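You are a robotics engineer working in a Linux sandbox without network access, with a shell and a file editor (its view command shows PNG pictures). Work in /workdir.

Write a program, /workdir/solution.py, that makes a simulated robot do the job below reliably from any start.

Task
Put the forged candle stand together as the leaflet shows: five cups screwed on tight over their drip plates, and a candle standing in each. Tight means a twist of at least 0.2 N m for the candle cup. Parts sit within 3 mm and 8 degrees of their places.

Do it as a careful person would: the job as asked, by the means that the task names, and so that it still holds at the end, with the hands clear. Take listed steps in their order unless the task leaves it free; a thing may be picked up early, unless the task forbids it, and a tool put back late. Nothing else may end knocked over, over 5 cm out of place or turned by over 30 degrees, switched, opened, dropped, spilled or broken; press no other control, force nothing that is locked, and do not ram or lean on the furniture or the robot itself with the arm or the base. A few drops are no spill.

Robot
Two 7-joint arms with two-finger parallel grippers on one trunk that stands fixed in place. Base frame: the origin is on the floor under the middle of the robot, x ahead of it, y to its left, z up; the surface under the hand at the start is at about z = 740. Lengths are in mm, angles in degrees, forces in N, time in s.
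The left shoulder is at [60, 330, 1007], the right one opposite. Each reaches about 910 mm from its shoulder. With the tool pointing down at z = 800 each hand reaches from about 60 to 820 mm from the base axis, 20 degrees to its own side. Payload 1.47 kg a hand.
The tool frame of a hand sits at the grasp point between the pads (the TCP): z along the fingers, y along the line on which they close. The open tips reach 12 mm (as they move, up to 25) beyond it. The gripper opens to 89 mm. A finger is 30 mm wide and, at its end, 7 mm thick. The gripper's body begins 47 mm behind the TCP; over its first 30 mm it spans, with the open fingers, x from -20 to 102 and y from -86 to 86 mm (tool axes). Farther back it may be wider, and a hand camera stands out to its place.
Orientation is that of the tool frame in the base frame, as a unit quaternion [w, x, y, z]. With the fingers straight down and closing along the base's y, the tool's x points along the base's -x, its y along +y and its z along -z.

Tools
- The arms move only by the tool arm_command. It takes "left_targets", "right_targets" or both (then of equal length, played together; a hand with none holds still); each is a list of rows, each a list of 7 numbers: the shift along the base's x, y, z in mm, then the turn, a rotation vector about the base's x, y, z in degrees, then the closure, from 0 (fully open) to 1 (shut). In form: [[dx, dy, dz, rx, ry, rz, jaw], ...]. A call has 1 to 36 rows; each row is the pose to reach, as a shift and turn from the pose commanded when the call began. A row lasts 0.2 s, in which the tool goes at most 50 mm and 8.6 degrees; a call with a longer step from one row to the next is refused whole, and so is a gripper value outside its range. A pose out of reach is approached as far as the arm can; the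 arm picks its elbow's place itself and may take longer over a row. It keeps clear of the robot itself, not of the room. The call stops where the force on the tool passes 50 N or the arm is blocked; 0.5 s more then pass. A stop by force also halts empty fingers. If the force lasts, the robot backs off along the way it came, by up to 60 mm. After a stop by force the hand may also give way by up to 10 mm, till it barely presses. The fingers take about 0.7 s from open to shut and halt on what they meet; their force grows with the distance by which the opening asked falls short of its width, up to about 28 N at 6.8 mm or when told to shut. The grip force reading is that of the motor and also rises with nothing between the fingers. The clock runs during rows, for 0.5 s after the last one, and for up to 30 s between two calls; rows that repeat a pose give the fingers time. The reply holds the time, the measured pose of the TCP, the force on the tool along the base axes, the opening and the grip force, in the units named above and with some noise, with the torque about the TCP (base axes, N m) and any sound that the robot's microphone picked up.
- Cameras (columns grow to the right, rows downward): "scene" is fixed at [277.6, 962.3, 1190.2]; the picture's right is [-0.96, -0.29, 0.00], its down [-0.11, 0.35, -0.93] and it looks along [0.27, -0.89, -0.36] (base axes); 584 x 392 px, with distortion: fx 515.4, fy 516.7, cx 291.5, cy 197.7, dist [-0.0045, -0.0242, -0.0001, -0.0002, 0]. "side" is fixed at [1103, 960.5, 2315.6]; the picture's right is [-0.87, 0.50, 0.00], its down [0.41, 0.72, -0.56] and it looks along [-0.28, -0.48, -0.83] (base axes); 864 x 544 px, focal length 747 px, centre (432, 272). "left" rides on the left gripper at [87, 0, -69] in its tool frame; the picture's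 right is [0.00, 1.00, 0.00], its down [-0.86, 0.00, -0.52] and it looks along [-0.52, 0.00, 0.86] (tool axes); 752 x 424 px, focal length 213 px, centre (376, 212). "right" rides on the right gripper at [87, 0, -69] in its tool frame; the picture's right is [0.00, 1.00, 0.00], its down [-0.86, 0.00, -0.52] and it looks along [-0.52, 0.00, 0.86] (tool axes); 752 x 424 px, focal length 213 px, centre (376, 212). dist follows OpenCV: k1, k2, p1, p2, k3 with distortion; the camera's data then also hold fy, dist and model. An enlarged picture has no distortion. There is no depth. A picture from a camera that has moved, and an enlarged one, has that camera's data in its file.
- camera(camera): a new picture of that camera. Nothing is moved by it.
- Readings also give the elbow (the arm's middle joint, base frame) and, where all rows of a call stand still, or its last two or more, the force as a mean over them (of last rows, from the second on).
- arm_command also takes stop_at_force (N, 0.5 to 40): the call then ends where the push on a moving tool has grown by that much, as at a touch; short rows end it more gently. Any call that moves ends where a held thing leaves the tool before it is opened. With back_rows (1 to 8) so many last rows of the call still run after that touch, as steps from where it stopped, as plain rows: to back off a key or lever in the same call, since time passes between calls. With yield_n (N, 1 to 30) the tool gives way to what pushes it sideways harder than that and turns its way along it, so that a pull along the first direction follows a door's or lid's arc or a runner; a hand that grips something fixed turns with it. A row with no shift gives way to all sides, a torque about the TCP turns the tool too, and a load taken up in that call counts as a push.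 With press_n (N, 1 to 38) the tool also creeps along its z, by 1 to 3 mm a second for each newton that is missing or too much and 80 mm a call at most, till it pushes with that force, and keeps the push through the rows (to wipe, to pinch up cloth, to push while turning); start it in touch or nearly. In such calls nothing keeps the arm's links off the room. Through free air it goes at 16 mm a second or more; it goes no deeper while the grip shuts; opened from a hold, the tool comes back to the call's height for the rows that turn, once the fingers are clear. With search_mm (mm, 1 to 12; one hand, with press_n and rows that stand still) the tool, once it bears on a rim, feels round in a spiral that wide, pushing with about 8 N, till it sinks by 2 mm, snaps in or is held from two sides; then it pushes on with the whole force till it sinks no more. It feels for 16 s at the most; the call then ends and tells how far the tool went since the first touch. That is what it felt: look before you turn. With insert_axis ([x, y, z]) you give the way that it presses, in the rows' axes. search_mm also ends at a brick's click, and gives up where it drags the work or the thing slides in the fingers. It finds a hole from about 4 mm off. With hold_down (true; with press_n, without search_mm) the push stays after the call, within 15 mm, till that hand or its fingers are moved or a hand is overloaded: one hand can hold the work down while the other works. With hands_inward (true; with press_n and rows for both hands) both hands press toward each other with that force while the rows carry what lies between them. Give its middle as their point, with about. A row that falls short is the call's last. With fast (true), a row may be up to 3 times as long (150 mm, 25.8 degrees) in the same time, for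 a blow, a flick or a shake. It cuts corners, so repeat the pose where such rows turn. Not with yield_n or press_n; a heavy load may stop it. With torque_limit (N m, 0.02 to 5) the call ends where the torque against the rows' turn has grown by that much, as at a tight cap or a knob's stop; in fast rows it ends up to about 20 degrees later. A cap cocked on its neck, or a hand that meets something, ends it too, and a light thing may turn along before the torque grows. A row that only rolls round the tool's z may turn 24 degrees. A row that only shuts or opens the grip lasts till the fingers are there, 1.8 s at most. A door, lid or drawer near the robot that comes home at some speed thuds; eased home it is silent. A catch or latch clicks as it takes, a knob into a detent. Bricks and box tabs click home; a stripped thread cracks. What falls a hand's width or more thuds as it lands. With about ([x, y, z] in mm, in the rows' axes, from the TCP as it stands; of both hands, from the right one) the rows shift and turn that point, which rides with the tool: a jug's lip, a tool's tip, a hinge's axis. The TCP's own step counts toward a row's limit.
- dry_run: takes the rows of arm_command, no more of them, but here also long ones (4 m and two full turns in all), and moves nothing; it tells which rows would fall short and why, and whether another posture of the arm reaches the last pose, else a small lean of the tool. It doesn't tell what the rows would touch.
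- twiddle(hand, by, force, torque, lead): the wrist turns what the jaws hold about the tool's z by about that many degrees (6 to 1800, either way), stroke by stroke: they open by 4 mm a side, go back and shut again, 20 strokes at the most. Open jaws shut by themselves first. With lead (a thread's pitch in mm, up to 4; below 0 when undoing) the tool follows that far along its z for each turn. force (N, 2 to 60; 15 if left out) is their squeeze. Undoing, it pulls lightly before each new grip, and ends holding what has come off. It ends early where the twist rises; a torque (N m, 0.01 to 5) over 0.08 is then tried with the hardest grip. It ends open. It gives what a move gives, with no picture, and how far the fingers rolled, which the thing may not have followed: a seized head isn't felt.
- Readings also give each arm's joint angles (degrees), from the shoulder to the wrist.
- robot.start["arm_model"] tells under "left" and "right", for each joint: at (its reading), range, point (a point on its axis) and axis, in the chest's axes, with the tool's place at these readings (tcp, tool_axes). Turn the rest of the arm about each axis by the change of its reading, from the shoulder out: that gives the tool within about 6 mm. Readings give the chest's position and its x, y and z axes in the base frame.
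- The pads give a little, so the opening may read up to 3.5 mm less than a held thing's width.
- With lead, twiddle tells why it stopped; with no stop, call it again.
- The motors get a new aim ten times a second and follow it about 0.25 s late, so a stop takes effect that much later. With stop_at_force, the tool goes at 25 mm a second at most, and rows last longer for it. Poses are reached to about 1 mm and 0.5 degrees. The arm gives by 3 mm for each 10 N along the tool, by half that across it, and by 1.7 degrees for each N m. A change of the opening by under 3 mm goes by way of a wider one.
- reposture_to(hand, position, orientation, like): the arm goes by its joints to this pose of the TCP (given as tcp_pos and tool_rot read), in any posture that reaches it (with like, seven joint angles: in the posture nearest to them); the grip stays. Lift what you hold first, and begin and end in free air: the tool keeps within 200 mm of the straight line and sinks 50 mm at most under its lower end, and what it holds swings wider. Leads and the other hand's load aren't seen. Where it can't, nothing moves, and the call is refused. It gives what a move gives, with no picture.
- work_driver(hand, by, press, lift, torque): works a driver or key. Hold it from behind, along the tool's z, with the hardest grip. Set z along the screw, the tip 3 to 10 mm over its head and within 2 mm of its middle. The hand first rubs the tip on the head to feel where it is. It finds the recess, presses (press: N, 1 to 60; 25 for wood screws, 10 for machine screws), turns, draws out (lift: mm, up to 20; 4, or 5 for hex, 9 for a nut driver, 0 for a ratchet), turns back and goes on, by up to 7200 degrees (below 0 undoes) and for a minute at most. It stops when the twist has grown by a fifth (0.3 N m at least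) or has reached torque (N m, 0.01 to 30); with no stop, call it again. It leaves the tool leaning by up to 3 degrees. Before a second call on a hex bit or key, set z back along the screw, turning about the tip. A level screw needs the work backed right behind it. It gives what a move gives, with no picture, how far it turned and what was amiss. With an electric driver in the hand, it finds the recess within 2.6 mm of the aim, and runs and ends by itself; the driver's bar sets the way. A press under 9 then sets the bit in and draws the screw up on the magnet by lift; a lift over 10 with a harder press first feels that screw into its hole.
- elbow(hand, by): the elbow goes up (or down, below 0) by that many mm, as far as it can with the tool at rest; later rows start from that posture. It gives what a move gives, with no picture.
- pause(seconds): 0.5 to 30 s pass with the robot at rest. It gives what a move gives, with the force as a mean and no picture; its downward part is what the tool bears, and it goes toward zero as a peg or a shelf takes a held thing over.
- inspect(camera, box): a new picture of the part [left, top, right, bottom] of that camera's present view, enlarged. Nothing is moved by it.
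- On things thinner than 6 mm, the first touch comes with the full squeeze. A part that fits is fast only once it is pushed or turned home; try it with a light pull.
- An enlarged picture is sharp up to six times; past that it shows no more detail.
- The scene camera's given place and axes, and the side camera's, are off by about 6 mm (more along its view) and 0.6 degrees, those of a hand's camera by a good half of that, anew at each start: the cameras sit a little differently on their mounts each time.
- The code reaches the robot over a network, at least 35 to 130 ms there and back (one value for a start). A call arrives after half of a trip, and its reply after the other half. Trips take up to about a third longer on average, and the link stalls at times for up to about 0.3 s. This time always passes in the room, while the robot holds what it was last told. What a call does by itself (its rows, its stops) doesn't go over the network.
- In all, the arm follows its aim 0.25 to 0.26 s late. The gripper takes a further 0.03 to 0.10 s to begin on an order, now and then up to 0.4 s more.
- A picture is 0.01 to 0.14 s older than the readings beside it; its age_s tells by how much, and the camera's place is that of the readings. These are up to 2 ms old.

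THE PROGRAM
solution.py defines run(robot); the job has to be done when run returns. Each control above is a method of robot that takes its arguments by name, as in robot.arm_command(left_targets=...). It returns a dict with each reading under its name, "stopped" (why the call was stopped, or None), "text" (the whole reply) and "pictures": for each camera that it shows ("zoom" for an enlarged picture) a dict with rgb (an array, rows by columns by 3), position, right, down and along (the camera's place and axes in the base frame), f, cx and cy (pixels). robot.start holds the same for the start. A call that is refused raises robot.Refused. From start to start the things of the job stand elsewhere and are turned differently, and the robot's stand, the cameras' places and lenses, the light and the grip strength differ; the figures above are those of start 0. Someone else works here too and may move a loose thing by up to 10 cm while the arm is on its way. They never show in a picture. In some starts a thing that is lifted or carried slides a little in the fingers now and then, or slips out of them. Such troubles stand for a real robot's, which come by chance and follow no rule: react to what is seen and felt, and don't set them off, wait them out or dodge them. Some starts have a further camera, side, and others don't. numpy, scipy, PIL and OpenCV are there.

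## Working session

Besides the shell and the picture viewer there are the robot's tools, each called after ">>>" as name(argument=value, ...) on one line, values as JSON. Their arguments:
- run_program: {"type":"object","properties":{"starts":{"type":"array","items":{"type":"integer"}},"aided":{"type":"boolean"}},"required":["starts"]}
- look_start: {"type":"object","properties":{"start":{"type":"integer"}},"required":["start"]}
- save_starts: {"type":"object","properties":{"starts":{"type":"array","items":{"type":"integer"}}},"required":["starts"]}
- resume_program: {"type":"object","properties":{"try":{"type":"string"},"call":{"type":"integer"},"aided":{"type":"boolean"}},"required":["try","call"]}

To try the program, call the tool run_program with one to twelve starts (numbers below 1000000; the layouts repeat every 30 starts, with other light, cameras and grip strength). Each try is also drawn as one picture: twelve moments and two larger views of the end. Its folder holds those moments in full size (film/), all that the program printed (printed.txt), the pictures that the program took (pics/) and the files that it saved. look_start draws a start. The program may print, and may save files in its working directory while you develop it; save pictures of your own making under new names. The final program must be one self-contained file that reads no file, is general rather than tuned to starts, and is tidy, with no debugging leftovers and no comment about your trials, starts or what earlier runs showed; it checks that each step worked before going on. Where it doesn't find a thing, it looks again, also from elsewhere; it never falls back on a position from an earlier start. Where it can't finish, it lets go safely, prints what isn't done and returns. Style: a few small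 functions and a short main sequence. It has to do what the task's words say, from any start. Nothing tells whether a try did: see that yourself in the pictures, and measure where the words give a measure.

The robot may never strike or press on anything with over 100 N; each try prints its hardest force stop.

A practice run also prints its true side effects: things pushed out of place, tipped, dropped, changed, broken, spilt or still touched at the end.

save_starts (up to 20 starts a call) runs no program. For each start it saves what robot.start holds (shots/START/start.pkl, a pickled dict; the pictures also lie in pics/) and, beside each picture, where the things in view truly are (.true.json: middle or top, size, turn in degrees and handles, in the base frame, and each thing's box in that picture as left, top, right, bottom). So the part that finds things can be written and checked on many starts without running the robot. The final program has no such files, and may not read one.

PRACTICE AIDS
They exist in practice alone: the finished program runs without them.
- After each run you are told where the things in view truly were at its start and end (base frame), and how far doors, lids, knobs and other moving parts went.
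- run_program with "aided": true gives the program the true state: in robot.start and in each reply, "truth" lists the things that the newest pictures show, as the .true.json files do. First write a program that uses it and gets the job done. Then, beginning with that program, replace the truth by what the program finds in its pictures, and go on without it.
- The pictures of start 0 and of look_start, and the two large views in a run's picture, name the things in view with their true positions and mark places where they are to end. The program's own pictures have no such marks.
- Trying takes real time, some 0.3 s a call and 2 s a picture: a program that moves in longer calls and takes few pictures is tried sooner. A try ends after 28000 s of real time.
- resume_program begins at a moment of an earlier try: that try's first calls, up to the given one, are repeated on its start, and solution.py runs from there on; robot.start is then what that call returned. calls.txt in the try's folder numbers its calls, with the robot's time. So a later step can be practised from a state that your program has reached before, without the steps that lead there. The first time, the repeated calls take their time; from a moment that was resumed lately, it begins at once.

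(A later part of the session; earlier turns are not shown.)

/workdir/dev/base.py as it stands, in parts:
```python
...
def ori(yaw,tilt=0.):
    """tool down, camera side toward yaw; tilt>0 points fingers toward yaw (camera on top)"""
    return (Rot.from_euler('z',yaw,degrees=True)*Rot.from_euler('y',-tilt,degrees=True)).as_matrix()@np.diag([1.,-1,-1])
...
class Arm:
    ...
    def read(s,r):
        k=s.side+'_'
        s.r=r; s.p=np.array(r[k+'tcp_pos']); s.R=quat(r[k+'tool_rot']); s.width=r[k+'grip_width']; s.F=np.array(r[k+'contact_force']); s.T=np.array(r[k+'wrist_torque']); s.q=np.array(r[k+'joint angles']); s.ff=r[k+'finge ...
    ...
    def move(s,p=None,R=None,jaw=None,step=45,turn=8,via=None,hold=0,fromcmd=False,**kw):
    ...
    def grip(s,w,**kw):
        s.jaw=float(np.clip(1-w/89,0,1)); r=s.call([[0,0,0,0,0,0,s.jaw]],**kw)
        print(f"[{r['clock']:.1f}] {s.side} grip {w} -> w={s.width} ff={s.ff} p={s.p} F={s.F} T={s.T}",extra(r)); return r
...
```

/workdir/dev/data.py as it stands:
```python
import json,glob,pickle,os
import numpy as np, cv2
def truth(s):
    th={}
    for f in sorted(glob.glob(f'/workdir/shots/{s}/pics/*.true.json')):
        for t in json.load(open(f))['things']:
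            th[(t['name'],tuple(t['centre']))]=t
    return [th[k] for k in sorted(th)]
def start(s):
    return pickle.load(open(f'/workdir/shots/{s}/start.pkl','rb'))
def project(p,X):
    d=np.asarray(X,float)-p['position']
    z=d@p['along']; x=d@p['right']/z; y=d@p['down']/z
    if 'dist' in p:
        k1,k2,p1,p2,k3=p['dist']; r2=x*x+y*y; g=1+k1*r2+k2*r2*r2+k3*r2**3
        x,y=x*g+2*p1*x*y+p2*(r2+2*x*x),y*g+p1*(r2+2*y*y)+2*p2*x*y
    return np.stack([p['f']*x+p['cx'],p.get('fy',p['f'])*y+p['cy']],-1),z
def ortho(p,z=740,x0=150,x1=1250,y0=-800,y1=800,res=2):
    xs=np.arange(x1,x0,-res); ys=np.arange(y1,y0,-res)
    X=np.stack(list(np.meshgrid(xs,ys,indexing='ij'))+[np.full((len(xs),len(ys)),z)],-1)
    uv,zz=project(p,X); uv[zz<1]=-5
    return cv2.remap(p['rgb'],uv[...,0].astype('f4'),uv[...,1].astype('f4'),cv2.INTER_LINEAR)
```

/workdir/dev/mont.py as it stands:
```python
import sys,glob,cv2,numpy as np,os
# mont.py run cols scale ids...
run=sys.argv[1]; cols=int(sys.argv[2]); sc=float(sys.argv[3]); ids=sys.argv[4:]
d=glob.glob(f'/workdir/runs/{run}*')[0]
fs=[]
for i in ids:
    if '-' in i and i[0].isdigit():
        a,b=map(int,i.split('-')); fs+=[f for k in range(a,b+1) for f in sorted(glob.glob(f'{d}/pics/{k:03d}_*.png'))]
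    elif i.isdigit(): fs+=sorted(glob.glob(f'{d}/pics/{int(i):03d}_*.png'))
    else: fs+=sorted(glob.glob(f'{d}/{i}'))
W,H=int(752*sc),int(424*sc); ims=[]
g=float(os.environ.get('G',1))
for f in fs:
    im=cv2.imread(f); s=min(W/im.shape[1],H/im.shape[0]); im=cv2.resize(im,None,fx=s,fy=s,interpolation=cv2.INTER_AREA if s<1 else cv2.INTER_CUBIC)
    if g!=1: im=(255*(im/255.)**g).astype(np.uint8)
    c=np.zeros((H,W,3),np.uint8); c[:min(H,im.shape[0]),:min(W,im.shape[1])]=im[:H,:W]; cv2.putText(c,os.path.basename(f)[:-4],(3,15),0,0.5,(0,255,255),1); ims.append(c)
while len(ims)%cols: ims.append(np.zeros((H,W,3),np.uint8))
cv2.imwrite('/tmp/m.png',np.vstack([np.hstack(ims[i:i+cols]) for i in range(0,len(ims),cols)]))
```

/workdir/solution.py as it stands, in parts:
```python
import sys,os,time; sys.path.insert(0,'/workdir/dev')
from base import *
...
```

```bash
cd /workdir; cut -c1-330 runs/007_start0/printed.txt | head -34 | sed 's/w=.*T=\[[^]]*\]//' ; cat > /tmp/a.py <<'E'
import sys; sys.path.insert(0,'/workdir/dev')
from data import *
out=pickle.load(open('/workdir/runs/007_start0/grip.pkl','rb')); ims=[]
for i,(p,P,R,w) in enumerate(out):
    ax=0 if i<2 else 1
    a=np.arange(-120,120,0.4); z=np.arange(-200,40,0.4)
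    X=P+a[None,:,None]*R[:,ax]+z[:,None,None]*R[:,2]
    uv,_=project(p,X); im=cv2.remap(p['rgb'][:,:,::-1],uv[...,0].astype('f4'),uv[...,1].astype('f4'),1)
    im=(255*(im/255.)**.7).astype('u1')
    for k in range(-120,121,20):
        cv2.line(im,(int((k+120)/.4),0),(int((k+120)/.4),600),(0,0,255) if k==0 else (0,200,0),1); cv2.putText(im,str(k),(int((k+120)/.4),12),0,.4,(255,0,0))
    for k in range(-200,41,20):
        cv2.line(im,(0,int((k+200)/.4)),(600,int((k+200)/.4)),(0,0,255) if k==0 else (0,200,0),1); cv2.putText(im,str(k),(0,int((k+200)/.4)),0,.4,(255,0,0))
    cv2.putText(im,str(w),(500,590),0,.7,(255,0,0)); ims.append(im)
cv2.imwrite('/tmp/m.png',np.vstack([np.hstack(ims[:3]),np.hstack(ims[3:])]))
E
python3 /tmp/a.py
```

```text
[5.7] left move n=25 to [450. 250. 900.] err [-0.3  0.6 -0.6] [-0.04  0.34  0.29]  q=[ 14.  -8.  -2. 138.  -0.  51.  26.] stop=None 
cam [ 86.76   0.29 -69.22]
[7.2] left grip 25 ->  
cam [ 86.59  -0.15 -69.  ]
[10.4] left move n=12 to [450. 250. 900.] err [-0.2 -1.1 -0.4] [ 0.02 -0.16  0.04]  q=[  7.  -9.   5. 138.   1.  50. 115.] stop=None 
cam [ 8.698e+01  2.000e-02 -6.913e+01]
[11.6] left grip 10 ->  
cam [ 87.07  -0.21 -69.03]
[13.3] left grip 50 ->  
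cam [ 86.97  -0.23 -69.03]
[14.7] left grip 89 ->  
cam [ 86.95  -0.13 -69.03]
[18.0] left move n=13 to [500. 200. 950.] err [-0.2  1.1  0.7] [ 0.   -0.11 -0.11]  q=[ 13.  -1.   4. 121.   0.  60.  16.] stop=None 
[18.8] left move n=1 to [500. 200. 950.] err [0.  1.1 0.7] [ 0.   -0.11  0.11]  q=[ 13.  -1.   4. 121.   0.  60.  16.] stop=None 
[19.6] left move n=1 to [500. 200. 950.] err [-0.1  1.1  0.7] [ 0.   -0.11  0.11]  q=[ 13.  -1.   4. 121.   0.  60.  16.] stop=None 
[20.4] left move n=1 to [501. 200. 950.] err [-0.1  1.4  0.7] [ 0.   -0.11  0.11]  q=[ 13.  -1.   4. 121.   0.  60.  16.] stop=None 
[21.2] left move n=1 to [501. 201. 950.] err [-0.1  0.3  0.7] [ 0.   -0.11  0.11]  q=[ 13.  -1.   4. 121.   0.  60.  16.] stop=None 
[22.0] left move n=1 to [501. 201. 949.] err [0.  0.4 0.6] [ 0.   -0.11  0.11]  q=[ 13.  -1.   4. 121.   0.  60.  16.] stop=None 
[22.8] left move n=1 to [500.5 201.  949. ] err [0.5 0.4 0.6] [ 0.   -0.11  0.11]  q=[ 13.  -1.   4. 121.   0.  60.  16.] stop=None 
[23.6] left move n=1 to [500.5 200.5 949. ] err [0.5 0.9 0.6] [ 0.   -0.11  0.11]  q=[ 13.  -1.   4. 121.   0.  60.  16.] stop=None 
[24.3] left move n=1 to [500. 200. 950.] err [-0.1  0.8  0.5] [ 0.   -0.11  0.11]  q=[ 13.  -1.   4. 121.   0.  60.  16.] stop=None 
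[25.1] left move n=1 to [500. 200. 930.] err [0.1 1.  1.1] [ 0.   -0.11  0.11]  q=[ 13.   0.   4. 123.   0.  57.  16.] stop=None 
[25.9] left move n=1 to [500. 200. 910.] err [0.3 0.4 0.5] [ 0.   -0.11  0.11]  q=[ 13.   2.   4. 125.  -0.  53.  17.] stop=None 
[26.7] left move n=1 to [500. 200. 950.] err [0.1 1.7 0.3] [ 0.   -0.23  0.11]  q=[ 13.  -1.   4. 121.   0.  60.  16.] stop=None 
[27.5] left move n=1 to [500. 200. 950.] err [0.1 1.4 1.2] [ 0.   -0.11  0.11]  q=[ 13.  -1.   4. 121.   0.  60.  16.] stop=None 
[32.7] right move n=23 to [ 400. -350. 1030.] err [0.3 0.  0.3] [ 0.11  0.   -0.11]  q=[ 29. -30. -26. 132. -13.  77.  10.] stop=None 
[34.5] left move n=6 to [657.  14. 990.] err [ 1.2 -1.9 -0.7] [0.18 0.27 0.15]  q=[27. 53.  3. 35. -2. 93. 51.] stop=None 
[35.7] left grip 40 ->  
[38.9] left move n=12 to [657.  14. 990.] err [-1.   0.9  0.4] [ 0.2  -0.1   0.06]  q=[ 10.  34.  21.  72.  -2.  64. -40.] stop=None 
[39.9] left move n=2 to [687.   2. 960.] err [-1.1 -0.5 -0.1] [-0.06 -0.07  0.05]  q=[ 13.  43.  20.  62.  -4.  65. -40.] stop=None 
[40.9] left move n=2 to [687.   2. 905.] err [ 1.1 -0.1 -0.1] [-0.06 -0.07  0.05]  q=[ 12.  45.  20.  68.  -4.  57. -41.] stop=None 
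[42.1] left grip 0 ->  
[-2.42, 0.25, 0.23]
[44.6] left move n=3 to [687.   2. 925.] err [-1.7  2.5 -7.9] [0.43 0.87 0.18]  q=[ 12.  44.  20.  67.  -4.  60. -40.] stop=None 
```

View /tmp/m.png

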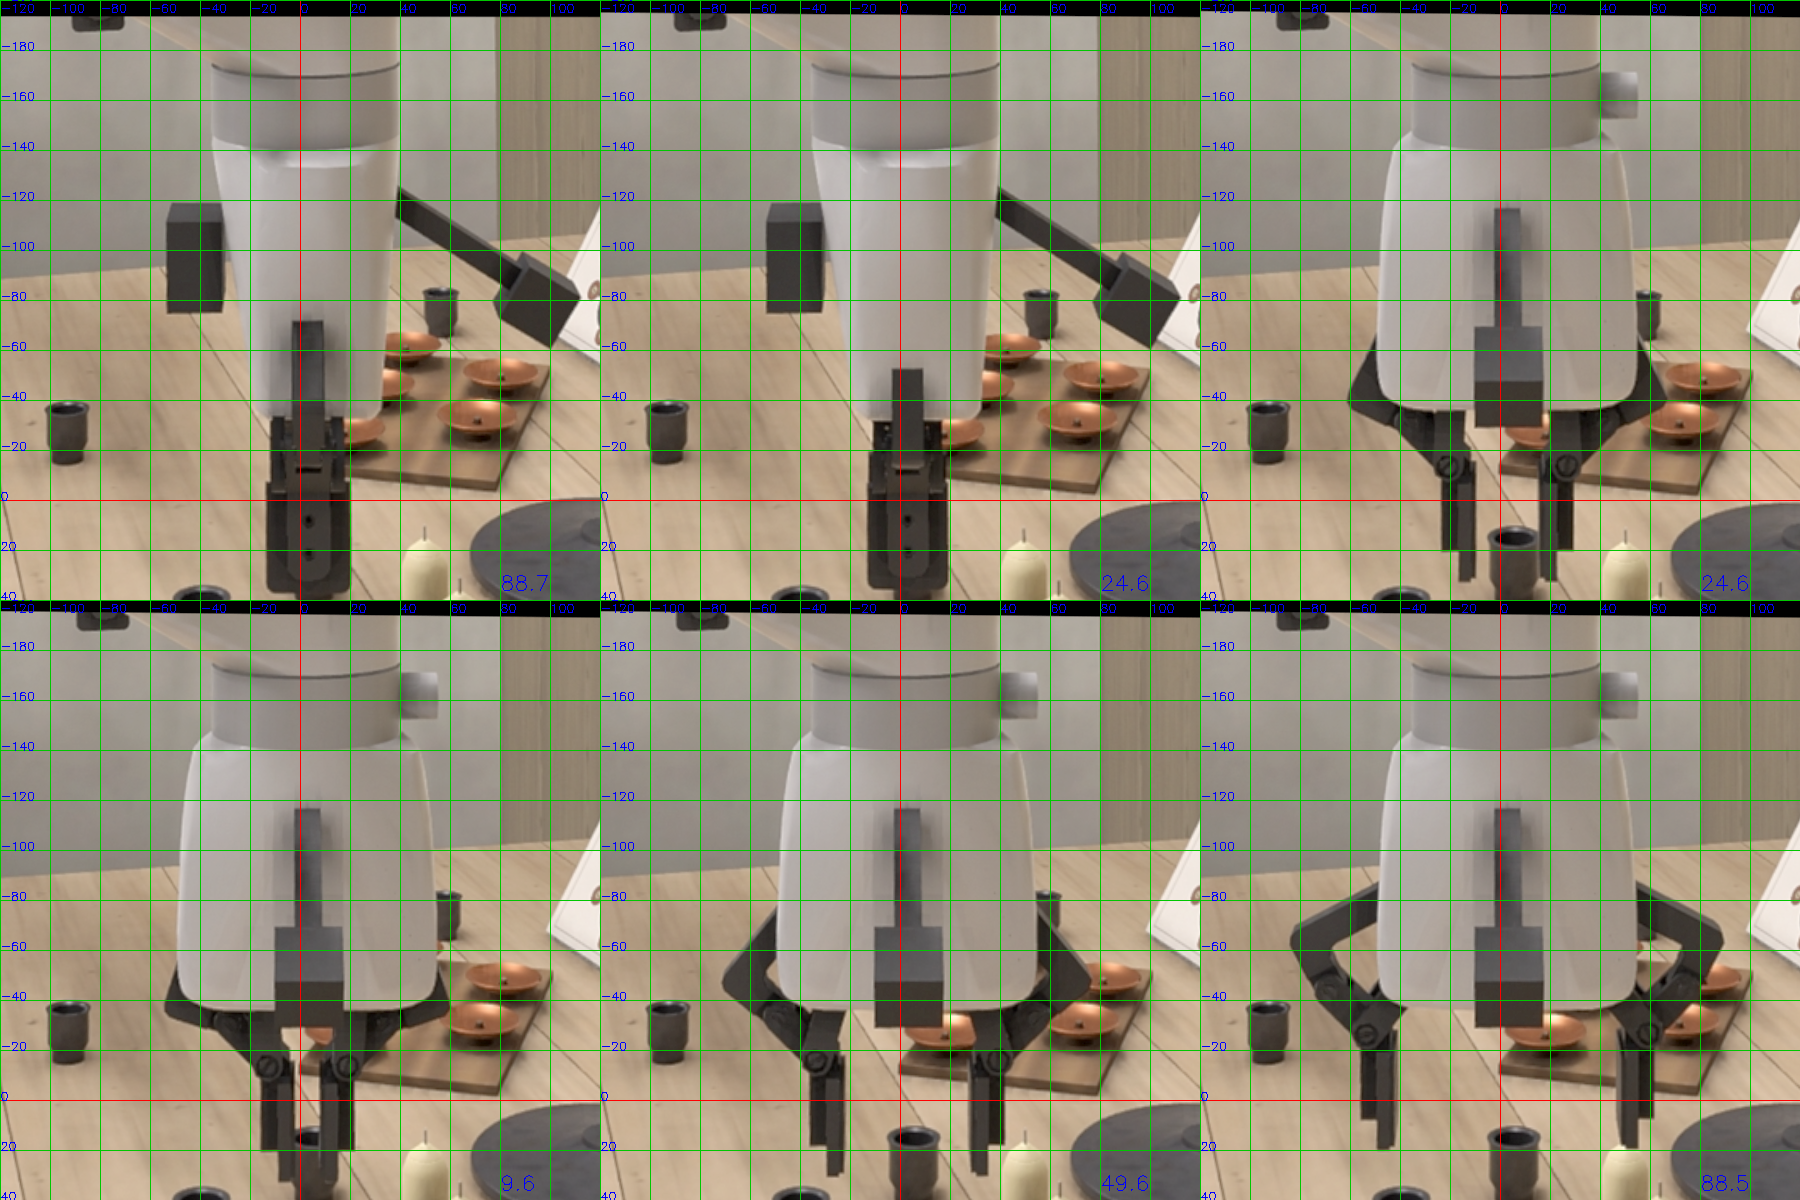

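```bash
cd /workdir; cat > solution.py <<'E'
import sys,os,time; sys.path.insert(0,'/workdir/dev')
from base import *
def run(robot):
    L=Arm(robot,'left'); R=Arm(robot,'right')
    out={'left':[], 'right':[], 'truth':robot.start.get('truth'),'start':robot.start['pictures']}
    R.move([330,-560,1060],ori(-180))
    for A,sg in((L,1),(R,-1)):
        for (x,y,z,yaw,tilt) in ((480,330,1000,180,0),(520,300,1000,90,0),(520,520,1020,25,31),(700,340,1020,0,40),(660,100,1020,-20,35),(450,100,1000,-30,20),(520,260,1000,-100,0),(480,330,1000,0,0)):
            A.move([x,y*sg,z],ori(yaw*sg,tilt),via=(sg if yaw==90 else None)) if yaw!=90 else A.move([x,y*sg,z],ori(-90*sg,tilt))
            if yaw==90: A.move([x,y*sg,z],ori(0,tilt)); A.move([x,y*sg,z],ori(90*sg,tilt))
            p=robot.camera(camera=A.side)['pictures'][A.side]; p['tcp']=A.p; p['R']=A.R; p['width']=A.width; out[A.side].append(p)
        out[A.side+'_zoom']=robot.inspect(camera=A.side,box=[226,235,526,404])['pictures']['zoom']
        A.move([330,560*sg,1060],ori(40*sg))
    pickle.dump(out,open('survey.pkl','wb'))
E
```

```text
(no output)
```

>>> run_program(starts=[1,2])

```text
start 1: the program ran to its end; ended at 60 s after 41 calls; force stops 0; side effects: none; picture: runs/008_start1/film.png
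truly, at the start (base frame, mm): candle stand foot middle [791.0, 110.0, 840.0], turned -178.0 degrees; twisted sleeve middle [498.0, 43.0, 771.0], turned -47.0 degrees; long scrolled arm middle [937.0, 344.0, 768.0], turned -43.0 degrees; brass collar middle [604.0, 325.0, 753.0], turned 87.0 degrees; short scrolled arm middle [740.0, 350.0, 765.0], turned -91.0 degrees; bright spindle middle [639.0, 199.0, 763.0], turned 106.0 degrees; drip plate middle [700.0, -189.0, 760.0], turned -92.0 degrees; candle middle [402.0, 385.0, 791.0], turned -65.0 degrees; drip plate middle [697.0, -279.0, 760.0], turned -92.0 degrees; candle middle [426.0, 335.0, 791.0], turned -65.0 degrees; drip plate middle [694.0, -369.0, 760.0], turned -92.0 degrees; candle middle [450.0, 284.0, 791.0], turned -65.0 degrees; drip plate middle [778.0, -236.0, 760.0], turned -92.0 degrees; candle middle [473.0, 233.0, 791.0], turned -65.0 degrees; drip plate middle [776.0, -326.0, 760.0], turned -92.0 degrees; candle middle [497.0, 182.0, 791.0], turned -65.0 degrees
truly, at the end (base frame, mm): candle stand foot middle [791.0, 110.0, 840.0], turned -178.0 degrees; twisted sleeve middle [498.0, 43.0, 771.0], turned -47.0 degrees; long scrolled arm middle [937.0, 344.0, 768.0], turned -43.0 degrees; brass collar middle [604.0, 325.0, 753.0], turned 87.0 degrees; short scrolled arm middle [740.0, 350.0, 765.0], turned -91.0 degrees; bright spindle middle [639.0, 199.0, 763.0], turned 106.0 degrees; drip plate middle [700.0, -189.0, 760.0], turned -92.0 degrees; candle middle [402.0, 385.0, 791.0], turned -65.0 degrees; drip plate middle [697.0, -279.0, 760.0], turned -92.0 degrees; candle middle [426.0, 335.0, 791.0], turned -65.0 degrees; drip plate middle [694.0, -369.0, 760.0], turned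 -92.0 degrees; candle middle [450.0, 284.0, 791.0], turned -65.0 degrees; drip plate middle [778.0, -236.0, 760.0], turned -92.0 degrees; candle middle [473.0, 233.0, 791.0], turned -65.0 degrees; drip plate middle [776.0, -326.0, 760.0], turned -92.0 degrees; candle middle [497.0, 182.0, 791.0], turned -65.0 degrees
13.  -6.  69. -87.] stop=None 
[29.3] left move n=13 to [ 480.  330. 1000.] err [ 0.6  0.  -0.7] [0.34 0.23 0.11] w=88.7 ff=0.0 F=[ 0.6 -0.5 -0.7] T=[ 0.03 -0.01 -0.02] q=[ 57. -17. -51. 122. -14.  70.  12.] stop=None 
[31.5] left move n=7 to [ 330.  560. 1060.] err [-1.4  0.4  0.2] [-0.18 -0.19 -0.12] w=88.7 ff=0.0 F=[-0.4 -0.6  0.9] T=[0.03 0.03 0.  ] q=[ 26. -42. -47. 123. -29.  88.  28.] stop=None 
[34.3] right move n=7 to [ 480. -330. 1000.] err [-0.3 -1.7 -0.5] [ 0.   -0.11 -0.  ] w=88.4 ff=0.1 F=[-0.6 -0.7 -0.3] T=[ 0.02  0.   -0.02] q=[  89.  -47.  -67.  120.  -43.   85. -145.] stop=None 
[37.3] right move n=12 to [ 520. -300. 1000.] err [-1.  -0.2  0.9] [ 0.32 -0.16  0.  ] w=88.4 ff=0.0 F=[ 0.3 -1.1  0.1] T=[ 0.01 -0.01  0.02] q=[ 90. -20. -77. 114. -21.  72. -70.] stop=None 
[41.1] right move n=12 to [ 520. -300. 1000.] err [ 0.2  1.5 -0.6] [0.11 0.34 0.34] w=88.4 ff=0.1 F=[ 0.2 -0.2  0.2] T=[-0.01  0.    0.02] q=[ 73.  -6. -66. 114.  -6.  69.   8.] stop=None 
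[44.0] right move n=12 to [ 520. -300. 1000.] err [0.8 0.4 0.5] [-0.16 -0.16 -0.16] w=88.4 ff=0.2 F=[0.2 0.7 0.9] T=[0.   0.   0.03] q=[ 60.  -5. -54. 114.  -4.  68.  97.] stop=None 
[46.5] right move n=9 to [ 520. -520. 1020.] err [-1.9 -0.9 -1. ] [-0.29  0.17  0.21] w=88.4 ff=0.0 F=[-0.1  0.1 -0.5] T=[-0.01  0.01 -0.02] q=[ 50. -38. -62. 133. -57.  46.  42.] stop=None 
[48.4] right move n=6 to [ 700. -340. 1020.] err [ 0.8 -0.7  1.5] [ 0.33  0.27 -0.24] w=88.4 ff=0.0 F=[-0.7  0.4  0.8] T=[0.04 0.02 0.  ] q=[ 110.  -31. -102.  110.  -59.   31.   38.] stop=None 
[50.3] right move n=6 to [ 660. -100. 1020.] err [ 0.6  0.9 -0.6] [ 0.25 -0.17 -0.01] w=88.4 ff=0.1 F=[ 1.9  0.5 -0.1] T=[0.03 0.04 0.04] q=[ 135.  -34. -102.  106.  -57.   39.   38.] stop=None 
[52.1] right move n=5 to [ 450. -100. 1000.] err [-1.   0.6 -1. ] [-0.29 -0.12 -0.15] w=88.4 ff=0.1 F=[-0.5  0.8 -0.1] T=[-0.02 -0.03 -0.02] q=[101. -40. -59. 134. -47.  56.  35.] stop=None 
[54.8] right move n=10 to [ 520. -260. 1000.] err [ 0.  -0.1  0.1] [0.15 0.18 0.39] w=88.4 ff=0.0 F=[-0.9 -0.5 -1.8] T=[-0.04 -0.04  0.01] q=[112. -54. -74. 109. -51.  92. -54.] stop=None 
[58.0] right move n=13 to [ 480. -330. 1000.] err [0.8 0.5 1.4] [0. 0. 0.] w=88.4 ff=0.1 F=[-0.3 -0.3  0.9] T=[-0.02  0.03  0.01] q=[ 84. -39. -67. 120. -36.  80.  30.] stop=None 
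[60.4] right move n=7 to [ 330. -560. 1060.] err [-0.6 -1.2 -0.6] [ 0.19  0.18 -0.13] w=88.4 ff=0.1 F=[-0.3  0.1  0.6] T=[ 0.03 -0.01  0.01] q=[ 43. -56. -52. 121. -41.  99.  40.] stop=None

start 2: the program ran to its end; ended at 65 s after 41 calls; force stops 0; side effects: none; picture: runs/008_start2/film.png
truly, at the start (base frame, mm): candle stand foot middle [652.0, 157.0, 840.0], turned 94.0 degrees; twisted sleeve middle [674.0, 590.0, 771.0], turned -167.0 degrees; long scrolled arm middle [902.0, 215.0, 768.0], turned -152.0 degrees; brass collar middle [611.0, 312.0, 753.0], turned -21.0 degrees; short scrolled arm middle [687.0, 453.0, 765.0], turned -92.0 degrees; bright spindle middle [487.0, 239.0, 763.0], turned -80.0 degrees; drip plate middle [721.0, -32.0, 760.0], turned -108.0 degrees; candle middle [497.0, 575.0, 791.0], turned -83.0 degrees; drip plate middle [692.0, -118.0, 760.0], turned -108.0 degrees; candle middle [504.0, 520.0, 791.0], turned -83.0 degrees; drip plate middle [664.0, -203.0, 760.0], turned -108.0 degrees; candle middle [510.0, 464.0, 791.0], turned -83.0 degrees; drip plate middle [783.0, -100.0, 760.0], turned -108.0 degrees; candle middle [517.0, 408.0, 791.0], turned -83.0 degrees; drip plate middle [754.0, -185.0, 760.0], turned -108.0 degrees; candle middle [523.0, 353.0, 791.0], turned -83.0 degrees
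truly, at the end (base frame, mm): candle stand foot middle [652.0, 157.0, 840.0], turned 94.0 degrees; twisted sleeve middle [674.0, 590.0, 771.0], turned -167.0 degrees; long scrolled arm middle [902.0, 215.0, 768.0], turned -152.0 degrees; brass collar middle [611.0, 312.0, 753.0], turned -21.0 degrees; short scrolled arm middle [687.0, 453.0, 765.0], turned -92.0 degrees; bright spindle middle [487.0, 239.0, 763.0], turned -80.0 degrees; drip plate middle [721.0, -32.0, 760.0], turned -108.0 degrees; candle middle [497.0, 575.0, 791.0], turned -83.0 degrees; drip plate middle [692.0, -118.0, 760.0], turned -108.0 degrees; candle middle [504.0, 520.0, 791.0], turned -83.0 degrees; drip plate middle [664.0, -203.0, 760.0], turned -108.0 degrees; candle middle [510.0, 464.0, 791.0], turned -83.0 degrees; drip plate middle [783.0, -100.0, 760.0], turned -108.0 degrees; candle middle [517.0, 408.0, 791.0], turned -83.0 degrees; drip plate middle [754.0, -185.0, 760.0], turned -108.0 degrees; candle middle [523.0, 353.0, 791.0], turned -83.0 degrees
2. -47. 113.  -2.  68. -90.] stop=None 
[30.9] left move n=13 to [ 480.  330. 1000.] err [-0.5 -0.7  0.8] [-0.34 -0.23  0.  ] w=88.6 ff=0.1 F=[-0.1  0.7  0.5] T=[ 0.   -0.05  0.01] q=[ 44. -14. -40. 123. -10.  68.   8.] stop=None 
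[33.2] left move n=7 to [ 330.  560. 1060.] err [0.7 3.  0.9] [0.03 0.25 0.24] w=88.6 ff=0.1 F=[ 0.7  0.6 -0.5] T=[-0.03  0.    0.02] q=[ 19. -37. -44. 123. -24.  86.  24.] stop=None 
[35.9] right move n=7 to [ 480. -330. 1000.] err [-0.9 -2.  -0.4] [ 0.  0. -0.] w=88.7 ff=0.0 F=[-0.6 -0.6 -0.9] T=[-0.01  0.    0.02] q=[  88.  -47.  -67.  120.  -42.   84. -145.] stop=None 
[39.7] right move n=12 to [ 520. -300. 1000.] err [-0.3  2.2  1. ] [-0.08  0.08  0.16] w=88.7 ff=0.1 F=[ 0.9  0.2 -0.7] T=[0.02 0.01 0.  ] q=[ 90. -19. -78. 114. -20.  72. -71.] stop=None 
[42.8] right move n=12 to [ 520. -300. 1000.] err [-0.8 -0.2  0.2] [-0.23  0.   -0.23] w=88.7 ff=0.1 F=[0.  0.1 0. ] T=[0.   0.03 0.  ] q=[ 71.  -7. -65. 115.  -7.  69.   9.] stop=None 
[45.8] right move n=12 to [ 520. -300. 1000.] err [ 0.2 -0.1 -0.7] [ 0.    0.   -0.32] w=88.7 ff=0.1 F=[-0.8 -0.8 -0.3] T=[-0.02  0.    0.01] q=[ 59.  -4. -54. 114.  -4.  68.  97.] stop=None 
[48.9] right move n=9 to [ 520. -520. 1020.] err [0.3 1.7 0.4] [-0.23 -0.07  0.25] w=88.7 ff=0.0 F=[ 0.5  0.1 -0.2] T=[-0.01 -0.01  0.02] q=[ 50. -38. -63. 132. -57.  46.  42.] stop=None 
[51.6] right move n=6 to [ 700. -340. 1020.] err [-1.3 -3.8  0.7] [0.24 0.27 0.33] w=88.7 ff=0.1 F=[-0.9  0.5 -0.7] T=[-0.01 -0.03 -0.04] q=[ 109.  -31. -103.  111.  -58.   30.   37.] stop=None 
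[54.2] right move n=6 to [ 660. -100. 1020.] err [ 2.6  1.1 -0.8] [-0.34 -0.39 -0.33] w=88.7 ff=0.1 F=[-0.7  0.4 -0.3] T=[0. 0. 0.] q=[ 136.  -33. -104.  106.  -57.   39.   37.] stop=None 
[56.6] right move n=5 to [ 450. -100. 1000.] err [-2.2  0.9 -1.5] [0.2  0.13 0.06] w=88.7 ff=0.3 F=[-0.9  0.1 -0.1] T=[0.03 0.   0.  ] q=[100. -40. -59. 134. -46.  56.  35.] stop=None 
[59.2] right move n=10 to [ 520. -260. 1000.] err [1.4 0.9 1.4] [0.13 0.34 0.14] w=88.7 ff=0.0 F=[ 0.8  0.2 -0.2] T=[-0.02 -0.04  0.  ] q=[112. -53. -74. 109. -50.  91. -54.] stop=None 
[62.5] right move n=13 to [ 480. -330. 1000.] err [-0.6  0.7  0.6] [-0.46  0.23 -0.34] w=88.7 ff=0.0 F=[ 0.3  0.  -0.4] T=[-0.02  0.    0.02] q=[ 84. -38. -67. 120. -36.  80.  30.] stop=None 
[64.6] right move n=7 to [ 330. -560. 1060.] err [-1.6 -0.9  0.2] [ 0.31 -0.48  0.27] w=88.7 ff=0.1 F=[-0.4  0.7 -0.7] T=[-0.08 -0.03 -0.01] q=[ 42. -56. -51. 122. -41.  98.  40.] stop=None
```

```bash
cd /workdir; ls runs; python3 dev/mont.py 008 4 0.6 1-60
```

```text
003_start0
004_start0
005_start0
006_start0
007_start0
008_start1
008_start2
```

View /tmp/m.png

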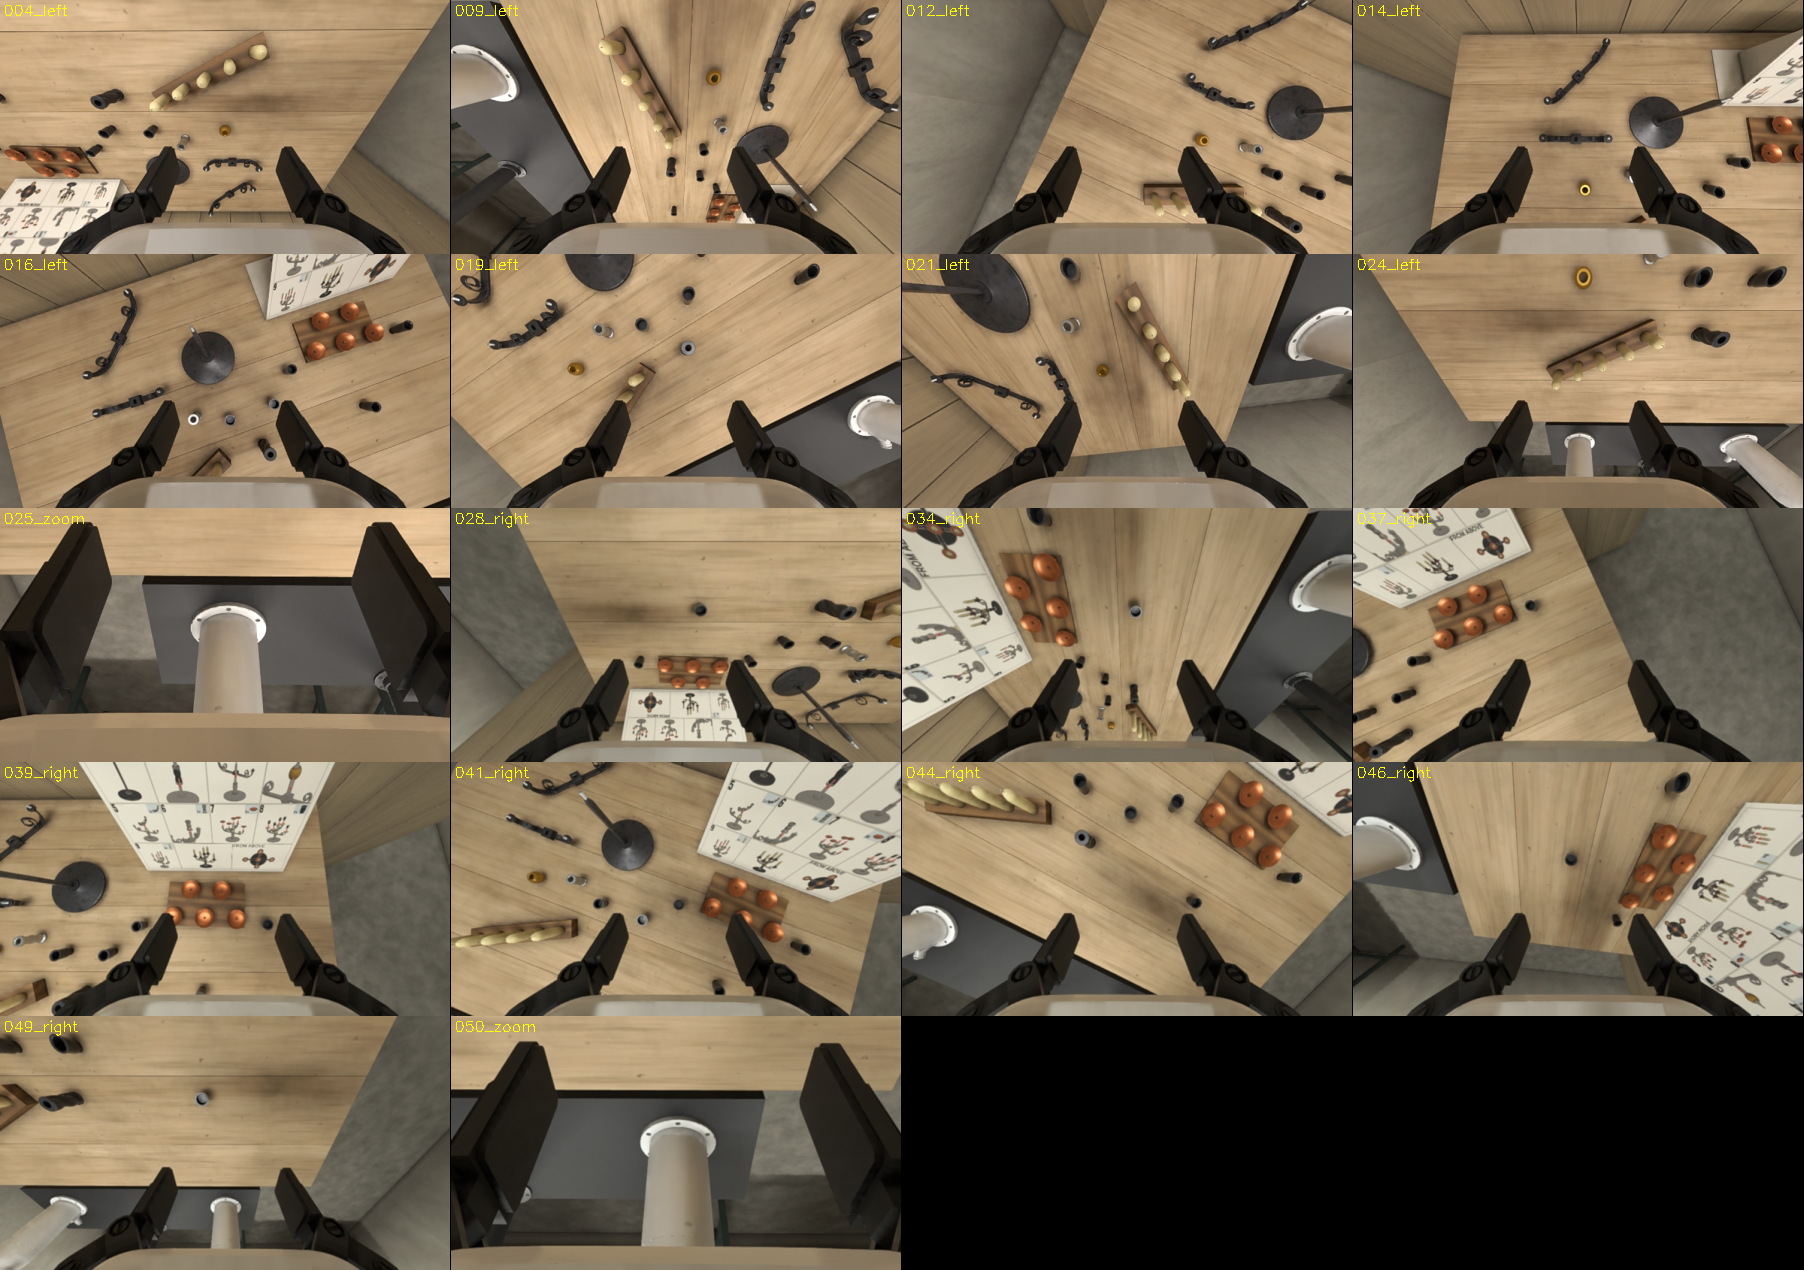

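```bash
cd /workdir; cat > dev/cal.py <<'E'
import sys; sys.path.insert(0,'/workdir/dev')
from data import *
from scipy.optimize import least_squares
from scipy.spatial.transform import Rotation as Rot
from scipy.ndimage import map_coordinates
import time,itertools
def pose(p,m):
    A=np.array([p['right'],p['down'],p['along']]).T
    return p['position']+A@m[:3], A@Rot.from_rotvec(m[3:6]/200).as_matrix()
def rays(p,m,uv):
    c,A=pose(p,m); d=np.c_[(uv-[p['cx'],p['cy']]+OFF)/p['f'],np.ones(len(uv))]@A.T
    return c,d/np.linalg.norm(d,axis=1)[:,None]
OFF=0.5
def sift_cal(pics):
    sift=cv2.SIFT_create(contrastThreshold=0.012,enable_precise_upscale=True); F=[]
    for p in pics:
        g=cv2.cvtColor(p['rgb'],cv2.COLOR_RGB2GRAY); mask=np.full(g.shape,255,'u1'); mask[235:,60:690]=0
        k,d=sift.detectAndCompute(g,mask); F.append((np.array([x.pt for x in k]),d))
    M=[]
    for i,j in itertools.combinations(range(len(pics)),2):
        ms=[a for a,b in cv2.BFMatcher().knnMatch(F[i][1],F[j][1],2) if a.distance<0.8*b.distance]
        if ms: M.append((pics[i],pics[j],F[i][0][[a.queryIdx for a in ms]],F[j][0][[a.trainIdx for a in ms]]))
    def res(m):
        o=[]
        for p,q,u,v in M:
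            c,d=rays(p,m,u); e,f=rays(q,m,v); n=np.cross(d,f); n/=np.linalg.norm(n,axis=1)[:,None]
            o.append(n@(c-e))
        return np.concatenate(o)
    m=np.zeros(6)
    for sc in (5,1.5,.5): m=least_squares(res,m,loss='arctan',f_scale=sc).x
    r=res(m); return m,(abs(r)<1).sum(),np.median(abs(r[abs(r)<2]))
def proj(p,m,X):
    c,A=pose(p,m); d=(X-c)@A
    return d[...,:2]/np.maximum(d[...,2:],1)*p['f']+[p['cx']-OFF,p['cy']-OFF]
def wood(p):
    l=np.log(cv2.GaussianBlur(p['rgb'].astype('f4'),(0,0),0.8)+4)
    ref=np.median(l[40:230:4,200:550:4].reshape(-1,3),0); d=l-ref
    ok=(abs(d[...,0]-d[...,2])<.16)&(abs(d[...,0]-d[...,1])<.07)&(abs(d[...,1])<.6)
    ok=cv2.morphologyEx(ok.astype('u1'),cv2.MORPH_CLOSE,np.ones((3,3)))
    ok[365:]=0
    return cv2.erode(ok,np.ones((9,9)),borderValue=0)
def direct_cal(pics,side,verbose=False):
    sg=1 if side=='left' else -1
    X=np.stack(np.meshgrid(np.arange(230,900,1.5),sg*np.arange(-200,600,1.5),[740.],indexing='ij'),-1)[:,:,0]
    G=[np.log(p['rgb'].astype('f4').mean(2)+4) for p in pics]; W=[wood(p).astype('f4') for p in pics]
    def views(m,s,ws=None):
        out=[];wo=[]
        for k,(p,g,w) in enumerate(zip(pics,G,W)):
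            uv=proj(p,m,X+[0,0,m[6]]).astype('f4')
            if ws is None: wk=cv2.remap(w,uv,None,0)*(np.linalg.norm(X-p['position'],axis=-1)<520)
            else: wk=ws[k]
            wk=wk.astype('f4'); o=cv2.remap(g,uv,None,cv2.INTER_LINEAR)*wk
            b=lambda s:cv2.GaussianBlur(o,(0,0),s)/(cv2.GaussianBlur(wk,(0,0),s)+1e-4)
            out.append(b(s)-b(2.5*s)); wo.append(wk)
        out=np.array(out); wo=np.array(wo)
        return ((out-(out*wo).sum(0)/(wo.sum(0)+1e-6))*wo)[:,::2,::2].ravel(),wo
    m=np.zeros(7)
    for s in (4,4,3,2,2,1.2,1.2,1.2):
        r,ws=views(m,s); h=0.25*s
        J=np.array([(views(m+h*e,s,ws)[0]-views(m-h*e,s,ws)[0])/(2*h) for e in np.eye(7)]).T
        sc=3*np.median(abs(r[r!=0])); w=1/(1+(r/sc)**2)
        m=m-1.3*np.linalg.solve(J.T@(J*w[:,None]),J.T@(w*r))
        if verbose: print(s,m.round(2),sc)
    return m
if __name__=='__main__':
  for f in sorted(glob.glob('/workdir/runs/*/survey.pkl')):
    S=pickle.load(open(f,'rb'))
    for side in('left','right'):
        t=time.time(); m,n,e=sift_cal(S[side]); print(f[-24:-11],side,m.round(2),n,round(e,2),round(time.time()-t,1))
        t=time.time(); m=direct_cal(S[side],side,True); print('        direct',m.round(2),round(time.time()-t,1))
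        print(np.array([p['R'].T@(p['position']-p['tcp']) for p in S[side]]).round(1).T)
E
python3 dev/cal.py
```

```text
ns/008_start1 left [-1.37  3.11  3.09 -1.02 -1.31  0.24] 278 0.45 4.1
4 [-0.5   1.97  0.82 -0.91 -1.21 -0.07 -0.24] 0.016781297
4 [-0.24  2.93  0.97 -0.98 -1.67 -0.11 -0.43] 0.010833265
3 [-0.59  3.3   1.   -0.98 -1.57 -0.02 -0.33] 0.007995276
2 [-0.85  3.33  0.96 -1.05 -1.45  0.05 -0.17] 0.005817882
2 [-0.92  3.27  0.95 -1.11 -1.42  0.06 -0.06] 0.005718763
1.2 [-0.95  3.31  0.95 -1.09 -1.41  0.07 -0.05] 0.0042506196
1.2 [-0.97  3.35  0.96 -1.07 -1.4   0.07 -0.05] 0.004242899
1.2 [-0.98  3.37  0.96 -1.06 -1.4   0.07 -0.05] 0.00424004
        direct [-0.98  3.37  0.96 -1.06 -1.4   0.07 -0.05] 33.7
[[ 86.6  86.7  86.2  86.1  86.5  86.6  86.6  86.1]
 [  0.2  -0.4  -0.9   0.8   1.2  -1.4  -0.2  -0.7]
 [-69.  -69.4 -69.2 -68.9 -69.3 -69.6 -69.3 -68.8]]
ns/008_start1 right [-0.33  1.    1.68  1.21 -0.76 -1.22] 388 0.39 2.4
4 [-0.1   0.11  3.03  1.23 -0.9  -0.98 -3.01] 0.010979749
4 [-0.61  0.82  2.54  1.43 -0.71 -1.19 -1.93] 0.008256556
3 [-0.76  0.59  2.58  1.26 -0.65 -1.16 -1.63] 0.0065053278
2 [-0.89  0.69  2.57  1.27 -0.57 -1.1  -1.29] 0.004827613
2 [-0.87  0.77  2.56  1.28 -0.57 -1.1  -1.14] 0.004772473
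1.2 [-0.94  0.75  2.6   1.29 -0.54 -1.05 -1.12] 0.0036469605
1.2 [-0.95  0.73  2.62  1.28 -0.54 -1.04 -1.11] 0.0036416017
1.2 [-0.95  0.74  2.62  1.28 -0.53 -1.03 -1.08] 0.0036435078
        direct [-0.95  0.74  2.62  1.28 -0.53 -1.03 -1.08] 33.4
[[ 86.   87.1  87.7  87.   87.2  87.4  85.9  87.4]
 [ -0.3  -0.6   0.3  -1.1  -1.    1.    0.9   0.6]
 [-69.5 -69.4 -69.3 -69.3 -69.7 -69.6 -69.3 -69.5]]
ns/008_start2 left [ 4.16  0.64  0.43 -0.38  0.91  2.09] 254 0.44 2.5
4 [ 1.93  0.48  0.28 -0.18  0.83  0.94  0.17] 0.015380224
4 [ 2.9   0.93 -0.24 -0.22  1.22  1.74  0.86] 0.011450532
3 [ 3.34  1.1  -0.27 -0.22  1.2   2.01  0.93] 0.007831103
2 [ 3.61  1.07 -0.14 -0.22  1.12  2.07  0.66] 0.0057862764
2 [ 3.8   1.03 -0.04 -0.22  1.05  2.09  0.43] 0.005694391
1.2 [ 3.92  0.91  0.03 -0.27  1.    2.11  0.31] 0.0042932294
1.2 [ 4.    0.84  0.07 -0.3   0.98  2.11  0.25] 0.0042669307
1.2 [ 4.04  0.78  0.09 -0.32  0.96  2.12  0.2 ] 0.0042555146
        direct [ 4.04  0.78  0.09 -0.32  0.96  2.12  0.2 ] 34.6
[[ 86.4  86.9  86.8  86.5  86.4  87.5  86.8  86.8]
 [  0.    0.   -0.4  -0.1   0.2  -0.5  -0.3  -0.2]
 [-69.2 -68.9 -68.9 -69.  -69.2 -69.1 -69.  -69.2]]
ns/008_start2 right [ 2.93  1.82  3.45  0.12  0.13 -1.85] 376 0.38 3.4
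4 [ 1.9   1.2   3.36  0.59  0.08 -0.75 -2.11] 0.010907085
4 [ 2.36  1.07  4.14  0.5   0.08 -1.13 -2.51] 0.00835652
3 [ 2.61  0.7   4.47  0.19  0.07 -1.44 -2.22] 0.0066209952
2 [ 2.79  0.79  4.3   0.11  0.03 -1.59 -1.61] 0.004855631
2 [ 2.84  0.88  4.15  0.05  0.04 -1.66 -1.09] 0.0047682747
1.2 [ 2.88  1.06  3.98  0.07  0.05 -1.7  -0.71] 0.0036034612
1.2 [ 2.89  1.18  3.86  0.08  0.05 -1.73 -0.43] 0.0035578082
1.2 [ 2.9   1.27  3.78  0.09  0.06 -1.75 -0.21] 0.0035357024
        direct [ 2.9   1.27  3.78  0.09  0.06 -1.75 -0.21] 35.4
[[ 87.5  86.9  86.2  86.3  86.3  86.3  86.7  85.7]
 [ -0.1   0.6   0.2   0.1  -0.2  -0.7  -0.6   0. ]
 [-69.3 -69.5 -69.7 -70.  -69.6 -69.7 -69.5 -69.3]]
```

```bash
cd /workdir; cat > solution.py <<'E'
import sys,os,time; sys.path.insert(0,'/workdir/dev')
from base import *
def run(robot):
    L=Arm(robot,'left'); R=Arm(robot,'right')
    def chk(A,n=3):
        for i in range(n):
            q=robot.inspect(camera=A.side,box=[300,200,420,270])['pictures']['zoom']
            Rc=np.array([q['right'],q['down'],q['along']]).T@CAMR
            print('   tcp',A.p,'from cam',np.round(q['position']-Rc@[86.7,0,-69.1],1),'rot diff',Rot.from_matrix(Rc@A.R.T).as_rotvec(degrees=True).round(2))
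            A.read(robot.pause(seconds=0.5))
    chk(R,2)
    for p,y,t in (([480,-330,1000],90,0),([660,-100,1020],20,35),([450,-100,900],0,0)):
        R.move(p,ori(y,t)); chk(R)
    R.move([450,-100,880],ori(0),fromcmd=True); chk(R,2)
    R.move([450,-90,880],ori(0),fromcmd=True); chk(R,2)
    R.move([450,-100,880],ori(0),fromcmd=True); chk(R,2)
    for p,y,t in (([480,330,1000],-90,0),([660,100,1020],-20,35)):
        L.move(p,ori(y,t),hold=3); chk(L,2)
E
```

```text
(no output)
```

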